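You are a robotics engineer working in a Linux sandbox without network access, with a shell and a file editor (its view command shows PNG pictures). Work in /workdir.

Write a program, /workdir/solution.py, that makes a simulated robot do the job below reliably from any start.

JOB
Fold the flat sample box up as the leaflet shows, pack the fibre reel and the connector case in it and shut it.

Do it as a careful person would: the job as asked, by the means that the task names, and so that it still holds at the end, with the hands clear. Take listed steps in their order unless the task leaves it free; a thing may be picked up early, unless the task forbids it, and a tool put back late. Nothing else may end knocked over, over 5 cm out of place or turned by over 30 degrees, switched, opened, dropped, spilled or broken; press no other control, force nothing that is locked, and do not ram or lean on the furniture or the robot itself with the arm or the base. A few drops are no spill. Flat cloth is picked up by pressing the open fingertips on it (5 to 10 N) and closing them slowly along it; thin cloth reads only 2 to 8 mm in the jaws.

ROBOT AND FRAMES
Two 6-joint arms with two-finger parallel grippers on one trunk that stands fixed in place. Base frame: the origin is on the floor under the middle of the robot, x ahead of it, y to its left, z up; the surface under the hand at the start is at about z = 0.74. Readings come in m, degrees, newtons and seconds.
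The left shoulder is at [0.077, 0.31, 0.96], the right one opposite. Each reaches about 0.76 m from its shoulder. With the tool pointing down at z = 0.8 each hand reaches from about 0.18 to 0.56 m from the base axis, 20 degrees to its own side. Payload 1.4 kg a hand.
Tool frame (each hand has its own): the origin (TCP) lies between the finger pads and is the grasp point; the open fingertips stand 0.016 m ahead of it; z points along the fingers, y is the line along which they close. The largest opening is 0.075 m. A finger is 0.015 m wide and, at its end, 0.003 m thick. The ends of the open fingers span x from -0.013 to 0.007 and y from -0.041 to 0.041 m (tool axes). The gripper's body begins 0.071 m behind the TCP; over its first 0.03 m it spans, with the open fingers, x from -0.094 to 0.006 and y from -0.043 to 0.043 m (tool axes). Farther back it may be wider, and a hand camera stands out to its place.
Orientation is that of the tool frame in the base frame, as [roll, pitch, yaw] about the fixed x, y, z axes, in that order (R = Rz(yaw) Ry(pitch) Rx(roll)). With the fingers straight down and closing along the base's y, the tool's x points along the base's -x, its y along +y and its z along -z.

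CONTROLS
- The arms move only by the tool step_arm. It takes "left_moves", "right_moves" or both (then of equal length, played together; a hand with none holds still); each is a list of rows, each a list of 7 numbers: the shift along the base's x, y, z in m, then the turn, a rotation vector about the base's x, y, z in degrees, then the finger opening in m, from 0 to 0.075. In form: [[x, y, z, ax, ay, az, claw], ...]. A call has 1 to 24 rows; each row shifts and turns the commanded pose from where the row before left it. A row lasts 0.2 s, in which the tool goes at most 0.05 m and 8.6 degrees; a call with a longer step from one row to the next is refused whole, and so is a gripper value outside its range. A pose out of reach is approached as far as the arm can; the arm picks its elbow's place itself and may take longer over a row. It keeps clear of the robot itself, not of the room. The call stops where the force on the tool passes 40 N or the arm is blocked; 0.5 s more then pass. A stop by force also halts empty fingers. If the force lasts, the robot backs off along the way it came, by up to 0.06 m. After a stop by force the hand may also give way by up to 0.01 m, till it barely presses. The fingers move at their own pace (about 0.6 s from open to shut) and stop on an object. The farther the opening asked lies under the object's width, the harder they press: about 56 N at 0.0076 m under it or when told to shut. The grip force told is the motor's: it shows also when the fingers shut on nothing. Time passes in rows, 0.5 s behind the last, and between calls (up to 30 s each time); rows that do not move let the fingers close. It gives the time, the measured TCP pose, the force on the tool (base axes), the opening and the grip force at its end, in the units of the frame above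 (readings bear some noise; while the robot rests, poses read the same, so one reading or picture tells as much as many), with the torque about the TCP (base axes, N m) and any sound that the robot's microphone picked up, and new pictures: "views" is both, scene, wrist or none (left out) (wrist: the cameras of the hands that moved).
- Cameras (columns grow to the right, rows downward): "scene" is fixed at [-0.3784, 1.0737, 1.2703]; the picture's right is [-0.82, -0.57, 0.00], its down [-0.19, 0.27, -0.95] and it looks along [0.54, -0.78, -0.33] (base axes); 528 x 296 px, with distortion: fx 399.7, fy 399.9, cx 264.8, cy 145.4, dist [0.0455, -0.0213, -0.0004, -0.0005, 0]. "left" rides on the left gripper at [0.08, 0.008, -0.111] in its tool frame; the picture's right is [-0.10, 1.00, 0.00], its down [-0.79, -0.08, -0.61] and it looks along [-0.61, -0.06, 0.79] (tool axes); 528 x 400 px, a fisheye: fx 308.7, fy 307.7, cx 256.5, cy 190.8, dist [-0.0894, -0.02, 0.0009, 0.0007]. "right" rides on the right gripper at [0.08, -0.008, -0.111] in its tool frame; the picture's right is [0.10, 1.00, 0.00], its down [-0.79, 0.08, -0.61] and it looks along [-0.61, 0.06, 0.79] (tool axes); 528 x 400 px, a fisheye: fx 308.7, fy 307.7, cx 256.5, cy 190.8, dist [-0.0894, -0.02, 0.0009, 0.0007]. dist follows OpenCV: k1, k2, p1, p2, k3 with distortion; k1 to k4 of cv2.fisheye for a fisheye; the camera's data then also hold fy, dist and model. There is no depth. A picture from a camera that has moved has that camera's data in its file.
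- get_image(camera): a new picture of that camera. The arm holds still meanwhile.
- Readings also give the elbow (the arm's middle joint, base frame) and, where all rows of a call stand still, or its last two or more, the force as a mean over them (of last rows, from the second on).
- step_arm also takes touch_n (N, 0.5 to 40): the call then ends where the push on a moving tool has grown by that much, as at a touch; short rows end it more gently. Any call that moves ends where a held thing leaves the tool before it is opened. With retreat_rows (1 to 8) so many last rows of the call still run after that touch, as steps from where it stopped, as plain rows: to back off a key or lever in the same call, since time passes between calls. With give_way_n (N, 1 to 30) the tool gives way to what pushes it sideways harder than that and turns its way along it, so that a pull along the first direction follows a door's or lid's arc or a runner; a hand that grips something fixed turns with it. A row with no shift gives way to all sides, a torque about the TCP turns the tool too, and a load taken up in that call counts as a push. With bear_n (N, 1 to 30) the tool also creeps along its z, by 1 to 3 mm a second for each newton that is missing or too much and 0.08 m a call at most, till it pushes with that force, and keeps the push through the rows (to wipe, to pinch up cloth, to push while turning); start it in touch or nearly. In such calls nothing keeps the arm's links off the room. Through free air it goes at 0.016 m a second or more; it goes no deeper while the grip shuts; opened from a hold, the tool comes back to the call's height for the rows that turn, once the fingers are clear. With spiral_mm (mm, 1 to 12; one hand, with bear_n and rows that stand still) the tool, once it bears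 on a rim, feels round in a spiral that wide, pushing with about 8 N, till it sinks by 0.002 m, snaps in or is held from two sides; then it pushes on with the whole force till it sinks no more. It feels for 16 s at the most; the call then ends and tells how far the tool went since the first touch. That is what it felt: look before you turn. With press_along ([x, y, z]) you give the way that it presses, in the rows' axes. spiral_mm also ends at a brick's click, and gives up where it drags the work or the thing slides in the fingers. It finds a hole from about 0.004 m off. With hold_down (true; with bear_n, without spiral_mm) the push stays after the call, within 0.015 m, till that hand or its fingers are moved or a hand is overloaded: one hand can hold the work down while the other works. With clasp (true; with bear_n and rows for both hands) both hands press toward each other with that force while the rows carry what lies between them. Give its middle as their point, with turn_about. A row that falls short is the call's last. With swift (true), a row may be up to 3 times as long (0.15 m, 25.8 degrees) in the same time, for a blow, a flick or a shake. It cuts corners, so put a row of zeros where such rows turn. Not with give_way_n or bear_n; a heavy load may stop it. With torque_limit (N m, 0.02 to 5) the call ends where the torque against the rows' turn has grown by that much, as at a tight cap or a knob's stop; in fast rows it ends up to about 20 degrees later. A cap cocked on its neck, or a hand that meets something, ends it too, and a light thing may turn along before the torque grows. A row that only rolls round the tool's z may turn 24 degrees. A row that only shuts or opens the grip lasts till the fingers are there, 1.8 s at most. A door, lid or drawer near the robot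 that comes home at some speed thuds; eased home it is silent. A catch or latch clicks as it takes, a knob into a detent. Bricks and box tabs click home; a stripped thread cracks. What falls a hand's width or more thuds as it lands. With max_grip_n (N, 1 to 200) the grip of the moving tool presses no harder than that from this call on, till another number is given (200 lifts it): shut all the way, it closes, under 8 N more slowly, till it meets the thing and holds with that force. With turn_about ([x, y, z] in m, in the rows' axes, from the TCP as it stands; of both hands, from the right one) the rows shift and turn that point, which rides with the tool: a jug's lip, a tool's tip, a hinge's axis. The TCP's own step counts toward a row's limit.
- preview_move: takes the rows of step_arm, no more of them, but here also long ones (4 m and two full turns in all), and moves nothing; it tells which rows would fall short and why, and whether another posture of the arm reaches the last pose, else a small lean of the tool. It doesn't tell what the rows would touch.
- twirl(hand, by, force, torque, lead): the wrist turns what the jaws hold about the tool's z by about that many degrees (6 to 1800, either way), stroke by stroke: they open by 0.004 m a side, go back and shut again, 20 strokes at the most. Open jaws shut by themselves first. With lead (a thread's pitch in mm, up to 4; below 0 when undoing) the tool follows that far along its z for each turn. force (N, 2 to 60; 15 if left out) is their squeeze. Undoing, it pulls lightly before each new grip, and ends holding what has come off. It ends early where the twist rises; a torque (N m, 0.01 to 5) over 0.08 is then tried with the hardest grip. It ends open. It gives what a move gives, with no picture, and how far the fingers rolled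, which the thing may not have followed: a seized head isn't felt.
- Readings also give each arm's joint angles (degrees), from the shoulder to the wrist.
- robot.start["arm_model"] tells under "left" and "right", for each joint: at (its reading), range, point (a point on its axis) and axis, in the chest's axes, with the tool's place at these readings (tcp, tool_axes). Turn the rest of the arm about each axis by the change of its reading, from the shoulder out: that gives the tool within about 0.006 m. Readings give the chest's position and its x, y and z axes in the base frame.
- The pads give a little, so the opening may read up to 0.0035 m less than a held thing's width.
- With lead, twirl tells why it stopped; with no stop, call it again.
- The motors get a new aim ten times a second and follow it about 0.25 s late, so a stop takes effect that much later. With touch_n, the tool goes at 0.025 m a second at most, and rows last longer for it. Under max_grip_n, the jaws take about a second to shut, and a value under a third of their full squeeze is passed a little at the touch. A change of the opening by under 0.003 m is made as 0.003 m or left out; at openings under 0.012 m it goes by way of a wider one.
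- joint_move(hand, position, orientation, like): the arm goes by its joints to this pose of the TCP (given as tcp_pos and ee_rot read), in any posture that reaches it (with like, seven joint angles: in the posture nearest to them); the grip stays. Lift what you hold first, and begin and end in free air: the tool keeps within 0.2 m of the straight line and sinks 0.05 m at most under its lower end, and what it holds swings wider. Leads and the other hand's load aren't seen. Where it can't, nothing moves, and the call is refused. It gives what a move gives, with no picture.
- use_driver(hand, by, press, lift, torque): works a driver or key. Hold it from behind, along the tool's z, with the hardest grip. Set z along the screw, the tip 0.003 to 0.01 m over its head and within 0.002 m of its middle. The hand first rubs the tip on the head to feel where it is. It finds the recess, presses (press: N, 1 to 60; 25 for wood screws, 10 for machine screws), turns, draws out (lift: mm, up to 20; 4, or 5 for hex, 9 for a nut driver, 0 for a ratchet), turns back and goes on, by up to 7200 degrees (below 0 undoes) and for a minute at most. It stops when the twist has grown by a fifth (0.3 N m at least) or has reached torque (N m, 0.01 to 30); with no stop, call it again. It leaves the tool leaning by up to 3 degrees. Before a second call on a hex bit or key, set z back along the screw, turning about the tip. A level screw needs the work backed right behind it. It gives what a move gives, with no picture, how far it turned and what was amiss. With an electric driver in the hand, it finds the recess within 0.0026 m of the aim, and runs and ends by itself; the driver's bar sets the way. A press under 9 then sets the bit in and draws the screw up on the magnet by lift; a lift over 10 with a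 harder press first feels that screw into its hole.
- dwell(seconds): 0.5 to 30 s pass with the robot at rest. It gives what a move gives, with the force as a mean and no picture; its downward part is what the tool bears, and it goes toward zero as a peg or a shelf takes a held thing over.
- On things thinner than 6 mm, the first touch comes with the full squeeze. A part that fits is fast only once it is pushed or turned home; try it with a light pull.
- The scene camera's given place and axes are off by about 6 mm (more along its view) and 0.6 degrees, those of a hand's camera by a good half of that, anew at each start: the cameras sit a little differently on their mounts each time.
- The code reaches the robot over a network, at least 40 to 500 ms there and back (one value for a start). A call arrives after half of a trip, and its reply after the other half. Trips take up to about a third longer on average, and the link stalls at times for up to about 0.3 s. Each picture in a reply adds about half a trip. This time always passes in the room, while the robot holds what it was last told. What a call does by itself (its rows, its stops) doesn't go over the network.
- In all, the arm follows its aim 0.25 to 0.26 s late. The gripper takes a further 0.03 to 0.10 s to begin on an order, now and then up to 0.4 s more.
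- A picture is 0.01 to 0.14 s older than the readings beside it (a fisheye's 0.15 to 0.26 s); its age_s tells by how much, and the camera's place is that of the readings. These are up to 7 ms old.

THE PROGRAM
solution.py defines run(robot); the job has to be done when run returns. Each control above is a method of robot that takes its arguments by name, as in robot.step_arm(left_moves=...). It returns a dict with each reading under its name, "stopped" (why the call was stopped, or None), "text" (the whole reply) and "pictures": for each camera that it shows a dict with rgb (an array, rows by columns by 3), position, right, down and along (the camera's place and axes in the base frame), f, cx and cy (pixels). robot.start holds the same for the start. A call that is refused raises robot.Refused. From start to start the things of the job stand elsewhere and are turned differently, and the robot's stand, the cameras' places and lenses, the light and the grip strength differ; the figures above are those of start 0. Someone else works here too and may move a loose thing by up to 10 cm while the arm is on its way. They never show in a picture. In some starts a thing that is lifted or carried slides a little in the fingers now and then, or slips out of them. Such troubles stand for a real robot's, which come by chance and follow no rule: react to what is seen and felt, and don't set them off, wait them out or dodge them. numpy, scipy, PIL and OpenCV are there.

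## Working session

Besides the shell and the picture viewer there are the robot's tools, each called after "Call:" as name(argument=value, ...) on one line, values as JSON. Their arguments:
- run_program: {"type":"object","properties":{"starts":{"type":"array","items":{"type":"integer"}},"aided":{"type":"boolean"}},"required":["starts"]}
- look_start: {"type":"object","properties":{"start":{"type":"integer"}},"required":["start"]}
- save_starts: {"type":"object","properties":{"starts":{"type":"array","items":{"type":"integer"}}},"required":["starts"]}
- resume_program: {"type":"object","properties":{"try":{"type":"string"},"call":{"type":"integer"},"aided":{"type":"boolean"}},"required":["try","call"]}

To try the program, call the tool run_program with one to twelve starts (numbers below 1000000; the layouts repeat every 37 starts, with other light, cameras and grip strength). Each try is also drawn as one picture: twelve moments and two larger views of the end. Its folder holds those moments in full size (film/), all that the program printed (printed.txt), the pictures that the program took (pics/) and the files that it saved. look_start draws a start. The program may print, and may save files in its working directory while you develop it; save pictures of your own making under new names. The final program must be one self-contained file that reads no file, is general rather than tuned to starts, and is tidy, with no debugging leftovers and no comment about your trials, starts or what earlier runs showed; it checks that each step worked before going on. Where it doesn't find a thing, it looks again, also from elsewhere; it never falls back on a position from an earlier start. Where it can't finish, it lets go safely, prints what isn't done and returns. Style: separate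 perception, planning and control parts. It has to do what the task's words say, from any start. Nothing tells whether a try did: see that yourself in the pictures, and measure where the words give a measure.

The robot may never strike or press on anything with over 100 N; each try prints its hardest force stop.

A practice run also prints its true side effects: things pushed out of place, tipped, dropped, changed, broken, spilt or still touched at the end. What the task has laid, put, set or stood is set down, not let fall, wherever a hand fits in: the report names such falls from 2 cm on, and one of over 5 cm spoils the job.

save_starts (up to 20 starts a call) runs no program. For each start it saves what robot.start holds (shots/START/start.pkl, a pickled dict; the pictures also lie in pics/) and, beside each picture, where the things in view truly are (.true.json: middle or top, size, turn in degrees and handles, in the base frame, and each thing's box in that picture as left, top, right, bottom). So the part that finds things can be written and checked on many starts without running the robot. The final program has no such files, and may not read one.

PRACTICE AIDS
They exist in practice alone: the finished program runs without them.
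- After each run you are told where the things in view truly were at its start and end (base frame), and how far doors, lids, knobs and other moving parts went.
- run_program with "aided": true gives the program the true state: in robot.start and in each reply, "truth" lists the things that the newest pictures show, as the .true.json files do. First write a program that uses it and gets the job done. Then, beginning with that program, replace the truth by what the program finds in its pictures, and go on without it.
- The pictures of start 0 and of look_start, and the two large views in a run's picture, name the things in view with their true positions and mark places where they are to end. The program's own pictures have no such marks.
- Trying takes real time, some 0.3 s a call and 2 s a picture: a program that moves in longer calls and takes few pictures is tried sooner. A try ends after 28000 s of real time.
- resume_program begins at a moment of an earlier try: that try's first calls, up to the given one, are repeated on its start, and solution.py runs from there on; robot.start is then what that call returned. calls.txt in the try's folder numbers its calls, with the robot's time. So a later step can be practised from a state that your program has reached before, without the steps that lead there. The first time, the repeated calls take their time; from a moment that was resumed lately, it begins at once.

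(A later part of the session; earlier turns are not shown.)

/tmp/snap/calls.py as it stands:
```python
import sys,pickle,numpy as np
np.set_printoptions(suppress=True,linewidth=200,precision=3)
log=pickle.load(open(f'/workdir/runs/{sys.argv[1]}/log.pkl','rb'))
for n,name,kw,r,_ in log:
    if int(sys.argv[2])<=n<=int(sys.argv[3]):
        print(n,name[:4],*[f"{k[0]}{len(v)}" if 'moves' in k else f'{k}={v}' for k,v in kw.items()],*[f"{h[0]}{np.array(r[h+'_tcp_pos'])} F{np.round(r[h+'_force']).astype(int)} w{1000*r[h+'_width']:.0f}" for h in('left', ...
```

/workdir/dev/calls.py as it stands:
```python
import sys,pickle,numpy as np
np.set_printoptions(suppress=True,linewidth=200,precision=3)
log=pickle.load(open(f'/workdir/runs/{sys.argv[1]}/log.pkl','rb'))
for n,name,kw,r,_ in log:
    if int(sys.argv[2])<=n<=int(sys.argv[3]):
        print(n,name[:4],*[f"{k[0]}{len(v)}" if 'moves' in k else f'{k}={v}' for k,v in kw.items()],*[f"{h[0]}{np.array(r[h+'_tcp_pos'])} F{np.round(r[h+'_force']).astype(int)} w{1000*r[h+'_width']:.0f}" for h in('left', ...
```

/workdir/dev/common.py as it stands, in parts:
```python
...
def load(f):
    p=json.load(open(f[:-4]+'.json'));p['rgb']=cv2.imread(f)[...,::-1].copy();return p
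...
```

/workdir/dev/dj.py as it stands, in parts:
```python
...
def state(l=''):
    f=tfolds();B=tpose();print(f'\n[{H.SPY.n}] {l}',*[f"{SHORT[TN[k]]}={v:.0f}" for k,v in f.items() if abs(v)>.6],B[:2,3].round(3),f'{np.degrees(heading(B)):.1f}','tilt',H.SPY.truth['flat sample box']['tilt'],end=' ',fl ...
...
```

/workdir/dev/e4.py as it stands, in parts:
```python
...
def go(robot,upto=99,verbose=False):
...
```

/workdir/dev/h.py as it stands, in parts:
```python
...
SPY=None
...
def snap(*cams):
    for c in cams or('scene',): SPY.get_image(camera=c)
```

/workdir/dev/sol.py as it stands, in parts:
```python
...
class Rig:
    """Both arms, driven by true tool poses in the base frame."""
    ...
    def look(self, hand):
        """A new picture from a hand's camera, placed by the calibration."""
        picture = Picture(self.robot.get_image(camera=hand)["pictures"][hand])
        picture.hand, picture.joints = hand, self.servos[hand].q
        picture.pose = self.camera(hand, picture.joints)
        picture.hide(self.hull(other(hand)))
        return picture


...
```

```bash
cd /workdir; cat > dev/brief.sh <<'EOF'
#!/bin/bash
# brief.sh run from to : compact log
sed -n "/== $2 /,/CK ${3:-99} /p" /workdir/runs/$1/full.txt | grep -v '^\s*$' | grep -v '^CK' | tr '\n' ' ' | sed 's/ *| */|/g; s/== /\n== /g; s/ None//g; s/  */ /g'; echo
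EOF
chmod +x dev/brief.sh; dev/brief.sh 088_start9 12; dev/brief.sh 088_start2 12; grep '!!' runs/088_start9/full.txt | grep -o '!!.*' | cut -c1-200; cat /tmp/paper.txt | tail -n +8
```

```text
== 12 creasing the flap position 13|plan flap 11 Pinch:l(90,35,17)@[0.39 0.03]|=1|=1|24=54|24=102|fit 76 89 4|fit 78 91 2|[540] fr=89-5 rim=80 in=99 lid=19 flap=52 sR=92-3 beR=94 wR=97 sL=89 beL=91 wL=97 [0.342 0.28 ] -179 err 0,0,-0.2 position 19|plan flap 17 Sweep:r(90,33,0)@[0.39 0.02] Hold:l@[0.34 0.09]z[ 0.1 -0.1]|64,67,-2,10=64|84,94,1,10=89|111,122,7,8=118|128,132,1,5=129|fit 71 71 3|fit 74 80 2|[558] fr=89-5 rim=80 in=99 lid=18 flap=66-3 sR=92 beR=94 wR=97 sL=89 beL=91 wL=97 [0.343 0.28 ] 180 err 0,3,-1.0 
== 13 raising the back wall position 2 Carry:l->[0.38 0.08],180|fit 9|~~ 569 heard thud, thud, thud fit 27|fit 10|[573] fr=89-5 rim=80 in=99 lid=21-4 flap=66-3 sR=92 beR=94 sL=89 feL=90+8 beL=91 wL=97 [0.138 0.439] 1 err 242,-359,179.4 Traceback (most recent call last): File "/workdir/dev/sol.py", line 2853, in position self.lookout.observe(pose=move.poses[-1]) ~~~~~~~~~~~~~~~~~~~~^^^^^^^^^^^^^^^^^^^^^ File "/workdir/dev/e4.py", line 18, in observe try: return oo(s,folds,name,**k) ~~^^^^^^^^^^^^^^^^^^ File "/workdir/dev/sol.py", line 2811, in observe raise Trouble("the box is not to be made out") sol.Trouble: the box is not to be made out 

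== 12 creasing the flap position 14|plan flap 12 Pinch:l(-90,45,17)@[0.39 0. ]|=1|=1|22=41|22=80|fit 73 0 15|fit 82 90 2|[557] fr=90-3 rim=77 in=102 lid=19 flap=40 sR=92 beR=96 wR=98 sL=89 beL=96 wL=98 [ 0.443 -0.251] 0 err 3,-2,0.2 position 18|plan flap 16 Sweep:l(-90,33,0)@[0.4 0.01] Hold:r@[ 0.4 -0.06]z[0.1 0.4]|53,58,0,10=58|75,87,1,9=84|104,118,7,7=118|128,132,3,4=132|fit 79 84 3|[575] rim=77 in=102 lid=18 flap=68 sR=92 beR=96 wR=98 sL=89 beL=96 wL=98 [ 0.443 -0.251] 0 err 1,-2,0.4 
== 13 raising the back wall position 1 Carry:r->[ 0.4 -0.04],22|fit 26|fit 64|[590] rim=77 in=102-3 lid=53 flap=68 sR=92 beR=97 wR=98-3 sL=92 beL=77+21 wL=98 [ 0.403 -0.157] -3 err 1,1,-0.3 plan back 5 Raise:l(-90,45,0)@[ 0.37 -0.08] Hold:r@[ 0.37 -0.17]z[0.1 0.4]|[0.9487 0.8075]=3+65|[4.1 2.5]=1+69|19,44,5,10=10+94|59,57,8,7=13+95|72,55,1,8=17+95|70,72,5,11=26+101|87,73,-6,10=17+118|88,72,-11,14=10+125|87,72,-13,17=7+128|87,72,-13,21=7+128|87,72,-13,21=8+128|fit 61 57 7|fit 54 55 5|fit 50 50 4|[617] fr=90 rim=77 in=102 bk=8+16 lid=73-20 flap=53+18 sR=92 beR=97 wR=98-3 sL=90 beL=97 wL=98+20 [ 0.403 -0.159] -2 err 2,-1,-0.2 
== 14 packing transfer case 12 right [ 407.1 -128.3] 56|moved 1|grasp 47|fit 73 73|[634] fr=90-3 rim=77 in=102 bk=8+15 lid=73-19 flap=53+19 sR=92 beR=97 wR=98-3 sL=90+3 beL=97 wL=98+6 [ 0.403 -0.159] -2 err -2,1,0.5 transfer reel 11 right [ 400.4 -186.9] 56|moved 4|grasp 53|fit 73 73|[650] fr=90-3 rim=77 in=102 bk=8+15 lid=73-18 flap=53+19 sR=92 beR=97 wR=98-4 sL=90+5 beL=97 wL=98+5 [ 0.403 -0.159] -2 err -3,1,0.3 
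== 15 shutting the lid position 11 Carry:r->[ 0.38 -0.01],0|fit 76|[660] fr=90 rim=77 in=102 bk=8+13 lid=73-15 flap=53+19 sR=92 beR=97 wR=98-4 sL=91+5 beL=97 wL=98+3 [ 0.381 -0.009] -0 err -2,-0,0.9 plan back 12 Shut:l(-90,45,0)@[0.38 0.07] Hold:r@[ 0.38 -0.08]z[-0. 0.6]|100,101,1,10=10+94+53|123,121,-2,9=22+103+53|143,144,-4,12=20+125+53|156,7,[-8.5 3.2]=23+128+53|157,8,[-10. 6.7]=24+129+53|160,9,[-14.6 6.6]=25+129+53|163,11,[-11.8 0.6]=28+129+53|168,12,[-6.7 -2. ]=33+129+53|174,12,[-4.3 -0.6]=35+129+53|fit 72 73 3|fit 63 63 3|[689] fr=90 rim=77 in=102-3 bk=17+5 lid=79-3 flap=54 sR=88 beR=104-6 wR=98-29 sL=88+8 beL=104-6 wL=98+3 [ 0.381 -0.02 ] 0 err 4,3,0.2 
!! 384 stopped in row 3 (right hand): the force on the tool passed its limit at 40 N (the readings are from after the stop); the commanded pose is now the measured one []
!! 423 None ['left row 11 (row 11: the arm would meet the other arm; short by 0.009 m and 5.0 degrees)']
!! 424 None ['right row 1 (row 1: the arm would meet the other arm; short by 0.012 m and 1.0 degrees)']
!! 466 stopped in row 10 (right hand): the held thing left the tool; the commanded pose is now the measured one []
8: 0.47,0.07,24 e0.27 L0.70,-0.04 | 4:m 5:m 6:m 7:m 8:m 9:m 10:m 11:m 13:m | 411c 871s cpu80 
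6: 0.42,0.29,-171 e0.17 L0.62,0.13 | 2:m 3:m 4:m 5:m 6:m 7:m 8:m 9:m 10:m 11:m 12:m 13:m 14:m 15:m | 443c 985s cpu136 high90
10: 0.51,0.27,142 e0.33 L0.72,0.20 | 3:m 4:m 5:m 6:m 8:m 10:m 11:m 12:m 13:m 14:mm 15:m | 433c 955s cpu122 high90
9: 0.51,0.18,168 e0.26 L0.69,-0.03 | 3:m 4:m 5:m 6:m 7:m 8:m 9:m 10:m 11:m 13:m 14:mm 15:m | 441c 992s cpu145 
11: 0.42,0.16,161 e0.27 L0.68,0.13 | 3:m 4:m 5:m 6:m 7:m 8:m 9:m 10:m 11:m 13:m 14:m 15:m | 429c 947s cpu111 
12: 0.42,0.02,152 e0.27 L0.69,0.09 | 3:m 4:m 5:m 6:m 7:m 8:m 9:m 10:m 11:m 13:m 14:mm | 422c 933s cpu125 
13: 0.39,0.14,-164 e0.22 L0.63,-0.02 | 3:m 4:m 5:m 6:m 7:m 8:m 9:m 10:m 11:m 12:m 13:m 14:m 15:m | 438c 964s cpu135 guard3:-1 high90
14: 0.50,0.24,-156 e0.33 L0.77,0.15 | 1:m4 2:m 4:m 5:m 6:m 8:m 10:m 11:m 12:m 13:m 14:mm 15:m | 438c 956s cpu132 arms4:-8 
15: 0.37,0.23,-32 e0.19 L0.63,-0.07 | 2:m 3:m 4:m 5:m 6:m 7:m 8:m 9:m 10:m 11:m 13:m | 422c 913s cpu66 
16: 0.41,0.13,31 e0.28 L0.66,0.08 | 2:m 3:m 4:m 5:m 6:m 7:m 8:m 9:m 10:m 11:m 13:m | 421c 896s cpu66 
17: 0.47,0.13,-21 e0.27 L0.75,0.16 | 2:m 3:m 4:m 5:m 6:m 7:m 8:m 9:m 10:m 11:m 13:m | 419c 925s cpu75 guard3:0 arms4:-5 
18: 0.40,0.05,11 e0.23 L0.58,0.17 | 3:m 4:m 5:m 6:m 7:m 8:m 10:m 11:m 13:m | 406c 885s cpu62 
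19: 0.48,0.02,-39 e0.30 L0.76,0.06 | 2:m 4:m 5:m 6:m 7:m 8:m 10:m 11:m 13:m 14:-2 | 412c 885s cpu62 
20: 0.45,0.18,132 e0.27 L0.70,0.18 | 2:m 3:m 4:m 5:m 6:m 7:m 8:m 9:m 10:m 11:m 13:m 14:m-3 15:m | 439c 980s cpu115 high90
21: 0.51,0.23,23 e0.32 L0.76,0.21 | 1:4 2:m 4:m 5:m 6:m 7:m 8:m 10:m 11:m 13:m | 410c 877s cpu63 
22: 0.48,0.09,3 e0.25 L0.71,-0.02 | 4:m 5:m 6:m 7:m 8:m 9:m 10:m 11:m 13:m | 407c 850s cpu69 
23: 0.43,0.20,8 e0.22 L0.59,0.17 | 2:m 3:m 4:m 5:m 6:m 7:m 8:m 9:m 10:m 11:m 13:m | 417c 918s cpu66 
25: 0.41,0.15,-173 e0.28 L0.70,0.17 | 1:mm 3:m 4:m 5:m 6:m 7:m 8:m 10:m 11:m 13:m 14:mm 15:m | 438c 978s cpu115 
24: 0.34,0.26,170 e0.19 L0.61,0.04 | 3:m 4:m 5:m 6:m 7:m 8:m 9:m 10:m 11:m 12:m 13:m 14:m 15:m | 435c 971s cpu126 high90
26: 0.43,0.16,-18 e0.24 L0.61,0.10 | 2:m 3:m 4:m 5:m 6:m 7:m 8:m 9:m 10:m 11:m 13:m | 425c 930s cpu67 
27: 0.49,0.12,164 e0.36 L0.69,0.01 | 2:m 3:m 4:m 5:m 6:m 7:m 8:m 10:m 11:mm 14:mm 15:m | 439c 959s cpu119 high90
28: 0.36,0.31,-162 e0.21 L0.65,0.06 | 2:m 3:m 4:m 5:m 6:m 7:m 8:m 9:m 10:m 11:m 13:m 14:m 15:m | 434c 973s cpu134 arms4:-12 high90
29: 0.49,0.23,-167 e0.30 L0.75,0.07 | 2:m 3:m 4:m 5:m 6:m 8:m 10:m 11:m 13:m 14:mm 15:m | 430c 962s cpu129 
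30: 0.42,0.35,-178 e0.28 L0.71,0.10 | 2:m 3:m 4:m 5:m 6:m 7:m 8:m 10:m 11:m 13:m 14:m-3 15:m | 427c 939s cpu111 high90
32: 0.50,0.10,-15 e0.31 L0.75,0.04 | 2:m 3:m 4:m 5:m 6:m 7:m 8:m 10:m 11:m 13:m | 414c 881s cpu57 
31: 0.42,0.21,139 e0.24 L0.67,0.00 | 2:m 3:m 4:m 5:m 6:m 7:m 8:m 9:m 10:m 11:m 13:m 14:m-4 15:m | 439c 983s cpu120 high90
34: 0.41,0.32,-163 e0.27 L0.72,0.23 | 2:m 3:m 4:m 5:m 6:m 7:m 8:m 9:m 10:m 11:m 13:m 14:m 15:m | 435c 975s cpu106 arms4:-12 
33: 0.49,0.22,166 e0.21 L0.68,0.21 | 3:m 4:m 5:m 6:m 7:m 8:m 9:m 10:m 11:m 13:m 14:m 15:m | 433c 954s cpu139 high90
35: 0.50,0.10,39 e0.27 L0.69,0.07 | 4:m 5:m 6:m 7:m 8:m 9:m 10:m 11:m 13:m | 407c 853s cpu73 
36: 0.47,0.29,-22 e0.32 L0.77,0.13 | 2:m 3:m 4:m 5:m 6:m 7:m 8:m 10:m 11:m 13:m | 411c 881s cpu62 
```

```bash
cd /workdir; python3 dev/calls.py 088_start9 557 573; echo; python3 dev/calls.py 088_start2 574 590; cat dev/v.py; ls runs/088_start9/pics | tail -12 | tr '\n' ' '
```

```text
557 get_ camera=left  
558 get_ camera=scene  
559 step r15 r[ 0.307 -0.377  0.931] F[ 6 -1  0] w0  
560 step l18 l[0.248 0.276 0.826] F[ 4 -3  0] w27  
561 step l9 l[0.247 0.271 0.777] F[0 1 2] w27  
562 step l2 l[0.255 0.271 0.775] F[-3  4  1] w27  
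563 step l2 l[0.256 0.276 0.776] F[-2  2  1] w27  
564 step l7 max_grip_n=20 l[0.256 0.277 0.777] F[-4  2  1] w0  
565 step l4 l[0.257 0.277 0.777] F[-3  1  1] w27  
566 step l8 l[0.26  0.279 0.832] F[-1 -2 -5] w27  
567 step r21 r[0.319 0.025 0.888] F[-4 -6 -1] w0  
568 get_ camera=right  
569 step r18 r[ 0.38  -0.057  0.933] F[ 0  2 -2] w0 thud, thud, thud 
570 get_ camera=right  
571 step r11 r[ 0.42  -0.019  0.888] F[-11  -6  -3] w0  
572 get_ camera=right  
573 get_ camera=scene  

574 get_ camera=right  
575 get_ camera=scene  
576 step r16 r[ 0.38  -0.252  0.831] F[ 7  1 -2] w24  
577 step r9 r[ 0.377 -0.25   0.781] F[ 1 -1  3] w24  
578 step r2 r[ 0.376 -0.244  0.781] F[0 0 1] w24  
579 step r2 r[ 0.376 -0.248  0.781] F[-3  1  0] w24  
580 step r7 max_grip_n=20 r[ 0.377 -0.249  0.781] F[-1  0  1] w2  
581 step r14 r[ 0.365 -0.18   0.788] F[ -4 -15  10] w3  
582 step r13 r[ 0.337 -0.067  0.779] F[-2 -6  6] w5  
583 step r2 r[ 0.337 -0.066  0.78 ] F[ 3 -3  6] w5  
584 step r4 r[ 0.335 -0.047  0.783] F[ 0 -1  2] w24  
585 step r8 r[ 0.333 -0.046  0.839] F[ 0 -1 -5] w24  
586 step r16 r[0.305 0.036 0.94 ] F[ 1 -1 -4] w24  
587 get_ camera=right  
588 step r11 r[ 0.335 -0.021  0.941] F[5 6 2] w24  
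589 get_ camera=right  
590 get_ camera=scene  
"""v.py RUN [last N | names...]: montage of a run's pictures to /tmp/v.png"""
import sys,glob,cv2,numpy as np
run=glob.glob(f'/workdir/runs/{int(sys.argv[1]):03d}_*')[0]
a=sys.argv[2:];cam=[x for x in a if x in('left','right','scene','film')];num=[x for x in a if x.lstrip('-').isdigit()];opt=dict(x.split('=') for x in a if '=' in x)
fs=sorted(glob.glob(run+('/film/*.png' if 'film' in cam else '/pics/*.png')))
if cam and 'film' not in cam: fs=[f for f in fs if any(c in f.split('/')[-1] for c in cam)]
if len(num)==1 and int(num[0])<0: fs=fs[int(num[0]):]
elif num: fs=[fs[int(i)] for i in num]
W=int(opt.get('w',528));n=int(opt.get('n',3));ims=[]
for f in fs:
    im=cv2.imread(f)
    if 'crop' in opt and ('scene' in f or 'film' in f): x0,y0,x1,y1=map(int,opt['crop'].split(','));im=im[y0:y1,x0:x1]
    im=(255*(im/255.)**.8).astype(np.uint8);im=cv2.resize(im,(W,int(im.shape[0]*W/im.shape[1])),interpolation=cv2.INTER_CUBIC)
    cv2.putText(im,f.split('/')[-1][:-4],(3,14),0,.5,(0,0,255),1);ims.append(im)
rows=[]
for i in range(0,len(ims),n):
    r=ims[i:i+n];H=max(x.shape[0] for x in r);r=[np.pad(x,((0,H-x.shape[0]),(0,0),(0,0))) for x in r];r+=[r[0]*0]*(n-len(r));rows.append(np.hstack(r))
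cv2.imwrite('/tmp/v.png',np.vstack(rows));print(len(fs),rows[0].shape)
600_left.json 600_left.png 601_scene.json 601_scene.png 611_right.json 611_right.png 613_right.json 613_right.png 615_right.json 615_right.png 616_scene.json 616_scene.png 
```

```bash
cd /workdir; cat > dev/v.py <<'EOF'
"""v.py RUN_DIR_SUFFIX call|film:idx ... [w=] [n=] [crop=]: montage of pictures (by my call numbers) to /tmp/v.png"""
import sys,glob,cv2,pickle,numpy as np
ims=[];opt=dict(x.split('=') for x in sys.argv if '=' in x);W=int(opt.get('w',528));n=int(opt.get('n',3))
for a in sys.argv[1:]:
    if '=' in a: continue
    if '_' in a:
        run='/workdir/runs/'+a;fs=sorted(glob.glob(run+'/pics/*.png'),key=lambda f:int(f.split('/')[-1].split('_')[0]));fs=[f for f in fs if int(f.split('/')[-1].split('_')[0])>0]
        try: calls=[e[0] for e in pickle.load(open(run+'/log.pkl','rb')) if e[1]=='get_image'];fs=fs[-len(calls):]
        except Exception: calls=list(range(len(fs)))
        continue
    f=sorted(glob.glob(run+'/film/*.png'))[int(a[1:])] if a[0]=='f' else fs[int(a)] if a[0]=='-' else fs[calls.index(int(a))]
    im=cv2.imread(f)
    if 'crop' in opt and ('scene' in f or 'film' in f): x0,y0,x1,y1=map(int,opt['crop'].split(','));im=im[y0:y1,x0:x1]
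    im=(255*(im/255.)**.8).astype(np.uint8);im=cv2.resize(im,(W,int(im.shape[0]*W/im.shape[1])),interpolation=cv2.INTER_CUBIC)
    cv2.putText(im,run[14:]+' '+a,(3,14),0,.5,(0,0,255),1);ims.append(im)
rows=[]
for i in range(0,len(ims),n):
    r=ims[i:i+n];H=max(x.shape[0] for x in r);r=[np.pad(x,((0,H-x.shape[0]),(0,0),(0,0))) for x in r];r+=[r[0]*0]*(n-len(r));rows.append(np.hstack(r))
cv2.imwrite('/tmp/v.png',np.vstack(rows))
EOF
python3 dev/v.py 088_start9 557 558 568 088_start2 575 587 590 w=480
```

```text
(no output)
```

View /tmp/v.png

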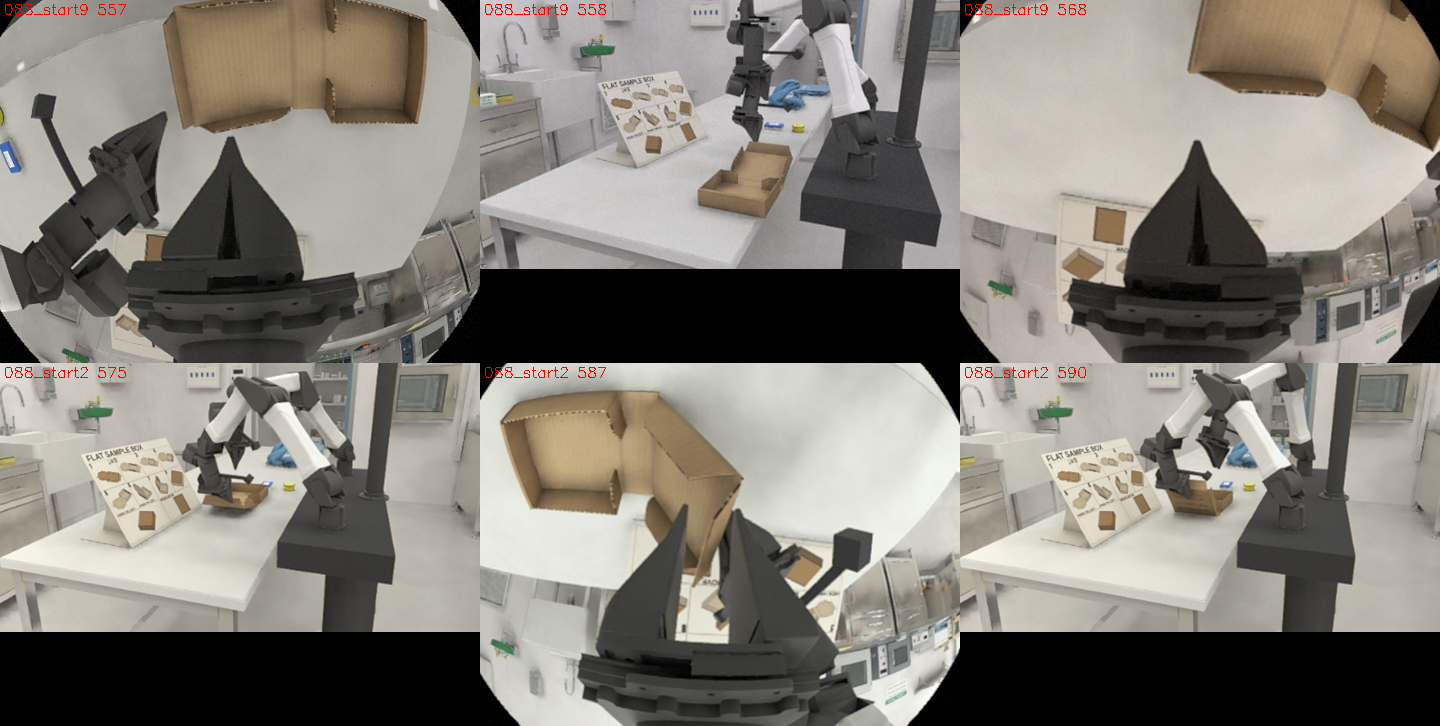

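```bash
cd /workdir; python3 - <<'EOF'
import pickle,numpy as np
for run in ('088_start9','088_start2','086_start1','086_start19'):
    log=pickle.load(open(f'/workdir/runs/{run}/log.pkl','rb'))
    print(run,[(n,round(1000*r[h+'_width'],1)) for n,name,kw,r,_ in log if kw.get('max_grip_n')==20 for h in('left','right') if h+'_moves' in kw])
EOF
cat > solution.py <<'EOF'
import sys; sys.path.insert(0,'/workdir/dev')
from e4 import *
import h as H
def run(robot):
    op=Rig.play
    def play(s,*a,**k):
        r=op(s,*a,**k);snap('scene');state('p')
        if H.SPY.n>578: raise SystemExit
        return r
    Rig.play=play
    go(robot,13,True)
EOF
```

```text
088_start9 [(37, 46.9), (50, 53.0), (118, 8.9), (154, 2.2), (209, 2.3), (251, 2.4), (280, 2.3), (308, 2.3), (336, 16.2), (396, 2.5), (452, 2.2), (494, 2.4), (564, 0.0)]
088_start2 [(37, 53.0), (49, 46.8), (168, 2.5), (223, 2.5), (255, 2.5), (285, 2.5), (319, 10.9), (351, 2.2), (364, 2.5), (376, 2.5), (432, 9.0), (462, 9.0), (493, 2.5), (580, 2.5), (624, 46.8), (638, 53.0), (653, 2.5)]
086_start1 [(37, 47.8), (48, 52.5), (137, 2.3), (191, 2.3), (218, 2.3), (249, 2.9), (284, 2.3), (312, 2.3), (324, 26.0), (334, 3.1), (393, 2.3), (446, 2.6), (525, 2.3), (557, 47.3), (576, 53.0)]
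086_start19 [(37, 52.5), (48, 48.2), (146, 2.4), (205, 2.4), (238, 2.4), (250, 2.4), (284, 11.0), (319, 2.3), (369, 25.4), (379, 24.4), (434, 9.0), (462, 9.1), (496, 2.4), (581, 2.1), (616, 48.0), (633, 53.0)]
```

Call:
resume_program(try="088_start9", call=558, aided=true)

```text
start 9: the program ran to its end; ended at 1373 s after 21 calls; force stops 1, the hardest at 40 N; side effects: sample box on the floor; picture: runs/089_start9/film.png
truly, at the start (base frame, m): flat sample box middle [0.511, 0.176, 0.741], turned 168.0 degrees; fibre reel middle [0.597, -0.164, 0.753], turned -137.0 degrees; flat sample box inside top [0.511, 0.174, 0.743], turned 168.0 degrees; connector case middle [0.399, -0.227, 0.752], turned -126.0 degrees; flat sample box right side middle [0.405, 0.198, 0.741], turned to 0.0 degrees (shut 90.0, open 0.0); flat sample box right back ear middle [0.385, 0.103, 0.741], turned to 0.0 degrees (shut 90.0, open 0.0); flat sample box right front ear middle [0.426, 0.296, 0.741], turned to -0.0 degrees (shut 90.0, open 0.0); flat sample box back wall middle [0.491, 0.08, 0.741], turned to -0.0 degrees (shut 90.0, open 0.0); flat sample box right lid wing middle [0.375, 0.006, 0.741], turned to 0.0 degrees (shut 90.0, open 0.0); flat sample box front wall middle [0.531, 0.272, 0.741], turned to -0.0 degrees (shut 90.0, open 0.0); flat sample box wall top middle [0.537, 0.297, 0.741], turned to -0.0 degrees (shut 90.0, open 0.0); flat sample box inner wall middle [0.542, 0.32, 0.741], turned to 0.0 degrees (shut 90.0, open 0.0); flat sample box lid middle [0.472, -0.011, 0.741], turned to 0.0 degrees (shut 90.0, open 0.0); flat sample box left side middle [0.617, 0.154, 0.741], turned to 0.0 degrees (shut 90.0, open 0.0); flat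 sample box left back ear middle [0.597, 0.058, 0.741], turned to 0.0 degrees (shut 90.0, open 0.0); flat sample box left front ear middle [0.638, 0.252, 0.741], turned to -0.0 degrees (shut 90.0, open 0.0)
truly, at the end (base frame, m): flat sample box middle [0.226, 0.505, 0.089], turned 77.0 degrees; fibre reel middle [0.327, -0.435, 0.753], turned -94.0 degrees; flat sample box inside top [0.227, 0.503, 0.088], turned 77.0 degrees; connector case middle [0.434, -0.432, 0.752], turned 179.0 degrees; leaflet middle [0.785, -0.021, 0.873], turned -98.0 degrees
truly, parts that move: flat sample box right side turns from 90 (shut) to 0 (open) degrees: 0 at the start, 0 to 148.1 on the way, 91.8 at the end; flat sample box right back ear turns from 90 (shut) to 0 (open) degrees: 0 at the start, -33.1 to 170.2 on the way, 93.9 at the end; flat sample box right front ear turns from 90 (shut) to 0 (open) degrees: -0 at the start, -33.1 to 169.3 on the way, 89.6 at the end; flat sample box back wall turns from 90 (shut) to 0 (open) degrees: -0 at the start, -2.4 to 0.9 on the way, -1.2 at the end; flat sample box right lid wing turns from 90 (shut) to 0 (open) degrees: 0 at the start, 0 to 172 on the way, 97.1 at the end; flat sample box front wall turns from 90 (shut) to 0 (open) degrees: -0 at the start, -0 to 91.1 on the way, 89.4 at the end; flat sample box wall top turns from 90 (shut) to 0 (open) degrees: -0 at the start, -0 to 97 on the way, 80.3 at the end; flat sample box inner wall turns from 90 (shut) to 0 (open) degrees: 0 at the start, 0 to 109.1 on the way, 98.6 at the end
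resumed 088_start9/ck_12.pkl

== 13 raising the back wall

position 2 Carry:l->[0.38 0.08],180 | 
[560] p fr=89 rim=80 in=99 bk=-2 lid=18 flap=66 sL=89 feL=90 beL=91 wL=97 sR=92 feR=90 beR=94 wR=97 [0.342 0.281] 179.4 tilt 0 
[562] p fr=89 rim=80 in=99 bk=-2 lid=18 flap=66 sL=89 feL=90 beL=91 wL=97 sR=92 feR=90 beR=94 wR=97 [0.342 0.281] 179.4 tilt 0 
[564] p fr=89 rim=80 in=99 lid=20 flap=66 sL=89 feL=90 beL=91 wL=97 sR=92 feR=90 beR=94 wR=97 [0.254 0.295] 157.1 tilt 41 
[566] p fr=89 rim=80 in=99 lid=21 flap=66 sL=89 feL=90 beL=91 wL=97 sR=92 feR=90 beR=94 wR=97 [0.243 0.296] 155.0 tilt 30 
[568] p fr=89 rim=80 in=99 lid=21 flap=66 sL=89 feL=90 beL=91 wL=97 sR=92 feR=90 beR=94 wR=97 [0.24  0.296] 155.0 tilt 28 
[570] p fr=89 rim=80 in=99 bk=-2 lid=21 flap=66 sL=89 feL=90 beL=91 wL=97 sR=92 feR=90 beR=94 wR=97 [0.244 0.296] 155.0 tilt 37 
[572] p fr=89 rim=80 in=99 bk=-2 lid=21 flap=66 sL=89 feL=90 beL=91 wL=97 sR=92 feR=90 beR=94 wR=97 [0.231 0.296] 154.6 tilt 21 
[574] p fr=89 rim=80 in=99 bk=-1 lid=22 flap=66 sL=89 feL=90 beL=90 wL=97 sR=92 feR=90 beR=94 wR=97 [0.179 0.304] 110.7 tilt 88   ~~ 575 heard thud, thud

[576] p fr=89 rim=80 in=99 bk=-1 lid=22 flap=66 sL=89 feL=90 beL=90 wL=97 sR=92 feR=90 beR=94 wR=97 [0.226 0.505] 0.0 tilt 92 
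fit 34 None None | 
[579] p fr=89 rim=80 in=99 bk=-1 lid=22 flap=66 sL=89 feL=90 beL=90 wL=97 sR=92 feR=90 beR=94 wR=97 [0.226 0.505] 0.0 tilt 92 
[579] [0.224 0.502] 1 err 156,-422,179.4 Traceback (most recent call last):
  File "/workdir/dev/sol.py", line 2730, in look_at
    worker.go(hand, goal)
    ~~~~~~~~~^^^^^^^^^^^^
  File "/workdir/dev/sol.py", line 2311, in go
    if lack < 0.025 and rig.play({hand: rig.swing(hand, way, width)}):
                        ~~~~~~~~^^^^^^^^^^^^^^^^^^^^^^^^^^^^^^^^^^^^^
  File "solution.py", line 8, in play
    if H.SPY.n>578: raise SystemExit
                    ^^^^^^^^^^^^^^^^
SystemExit
Traceback (most recent call last):
  File "solution.py", line 8, in play
    if H.SPY.n>578: raise SystemExit
                    ^^^^^^^^^^^^^^^^
SystemExit
 bad 0 real 121 cpu 62

[579] end fr=89 rim=80 in=99 bk=-1 lid=22 flap=66 sL=89 feL=90 beL=90 wL=97 sR=92 feR=90 beR=94 wR=97 [0.226 0.505] 0.0 tilt 92
```

```bash
cd /workdir; wc -l src/*.py; cat solution.py
```

```text
   116 src/00_head.py
   114 src/10_arm.py
    51 src/15_hull.py
   151 src/20_box.py
   315 src/30_see.py
   245 src/35_track.py
    43 src/40_cal.py
   219 src/50_ctl.py
   237 src/60_plan.py
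   491 src/62_ways.py
   308 src/64_steps.py
   416 src/70_act.py
   119 src/75_look.py
   228 src/80_job.py
  3053 total
import sys; sys.path.insert(0,'/workdir/dev')
from e4 import *
import h as H
def run(robot):
    op=Rig.play
    def play(s,*a,**k):
        r=op(s,*a,**k);snap('scene');state('p')
        if H.SPY.n>578: raise SystemExit
        return r
    Rig.play=play
    go(robot,13,True)
```

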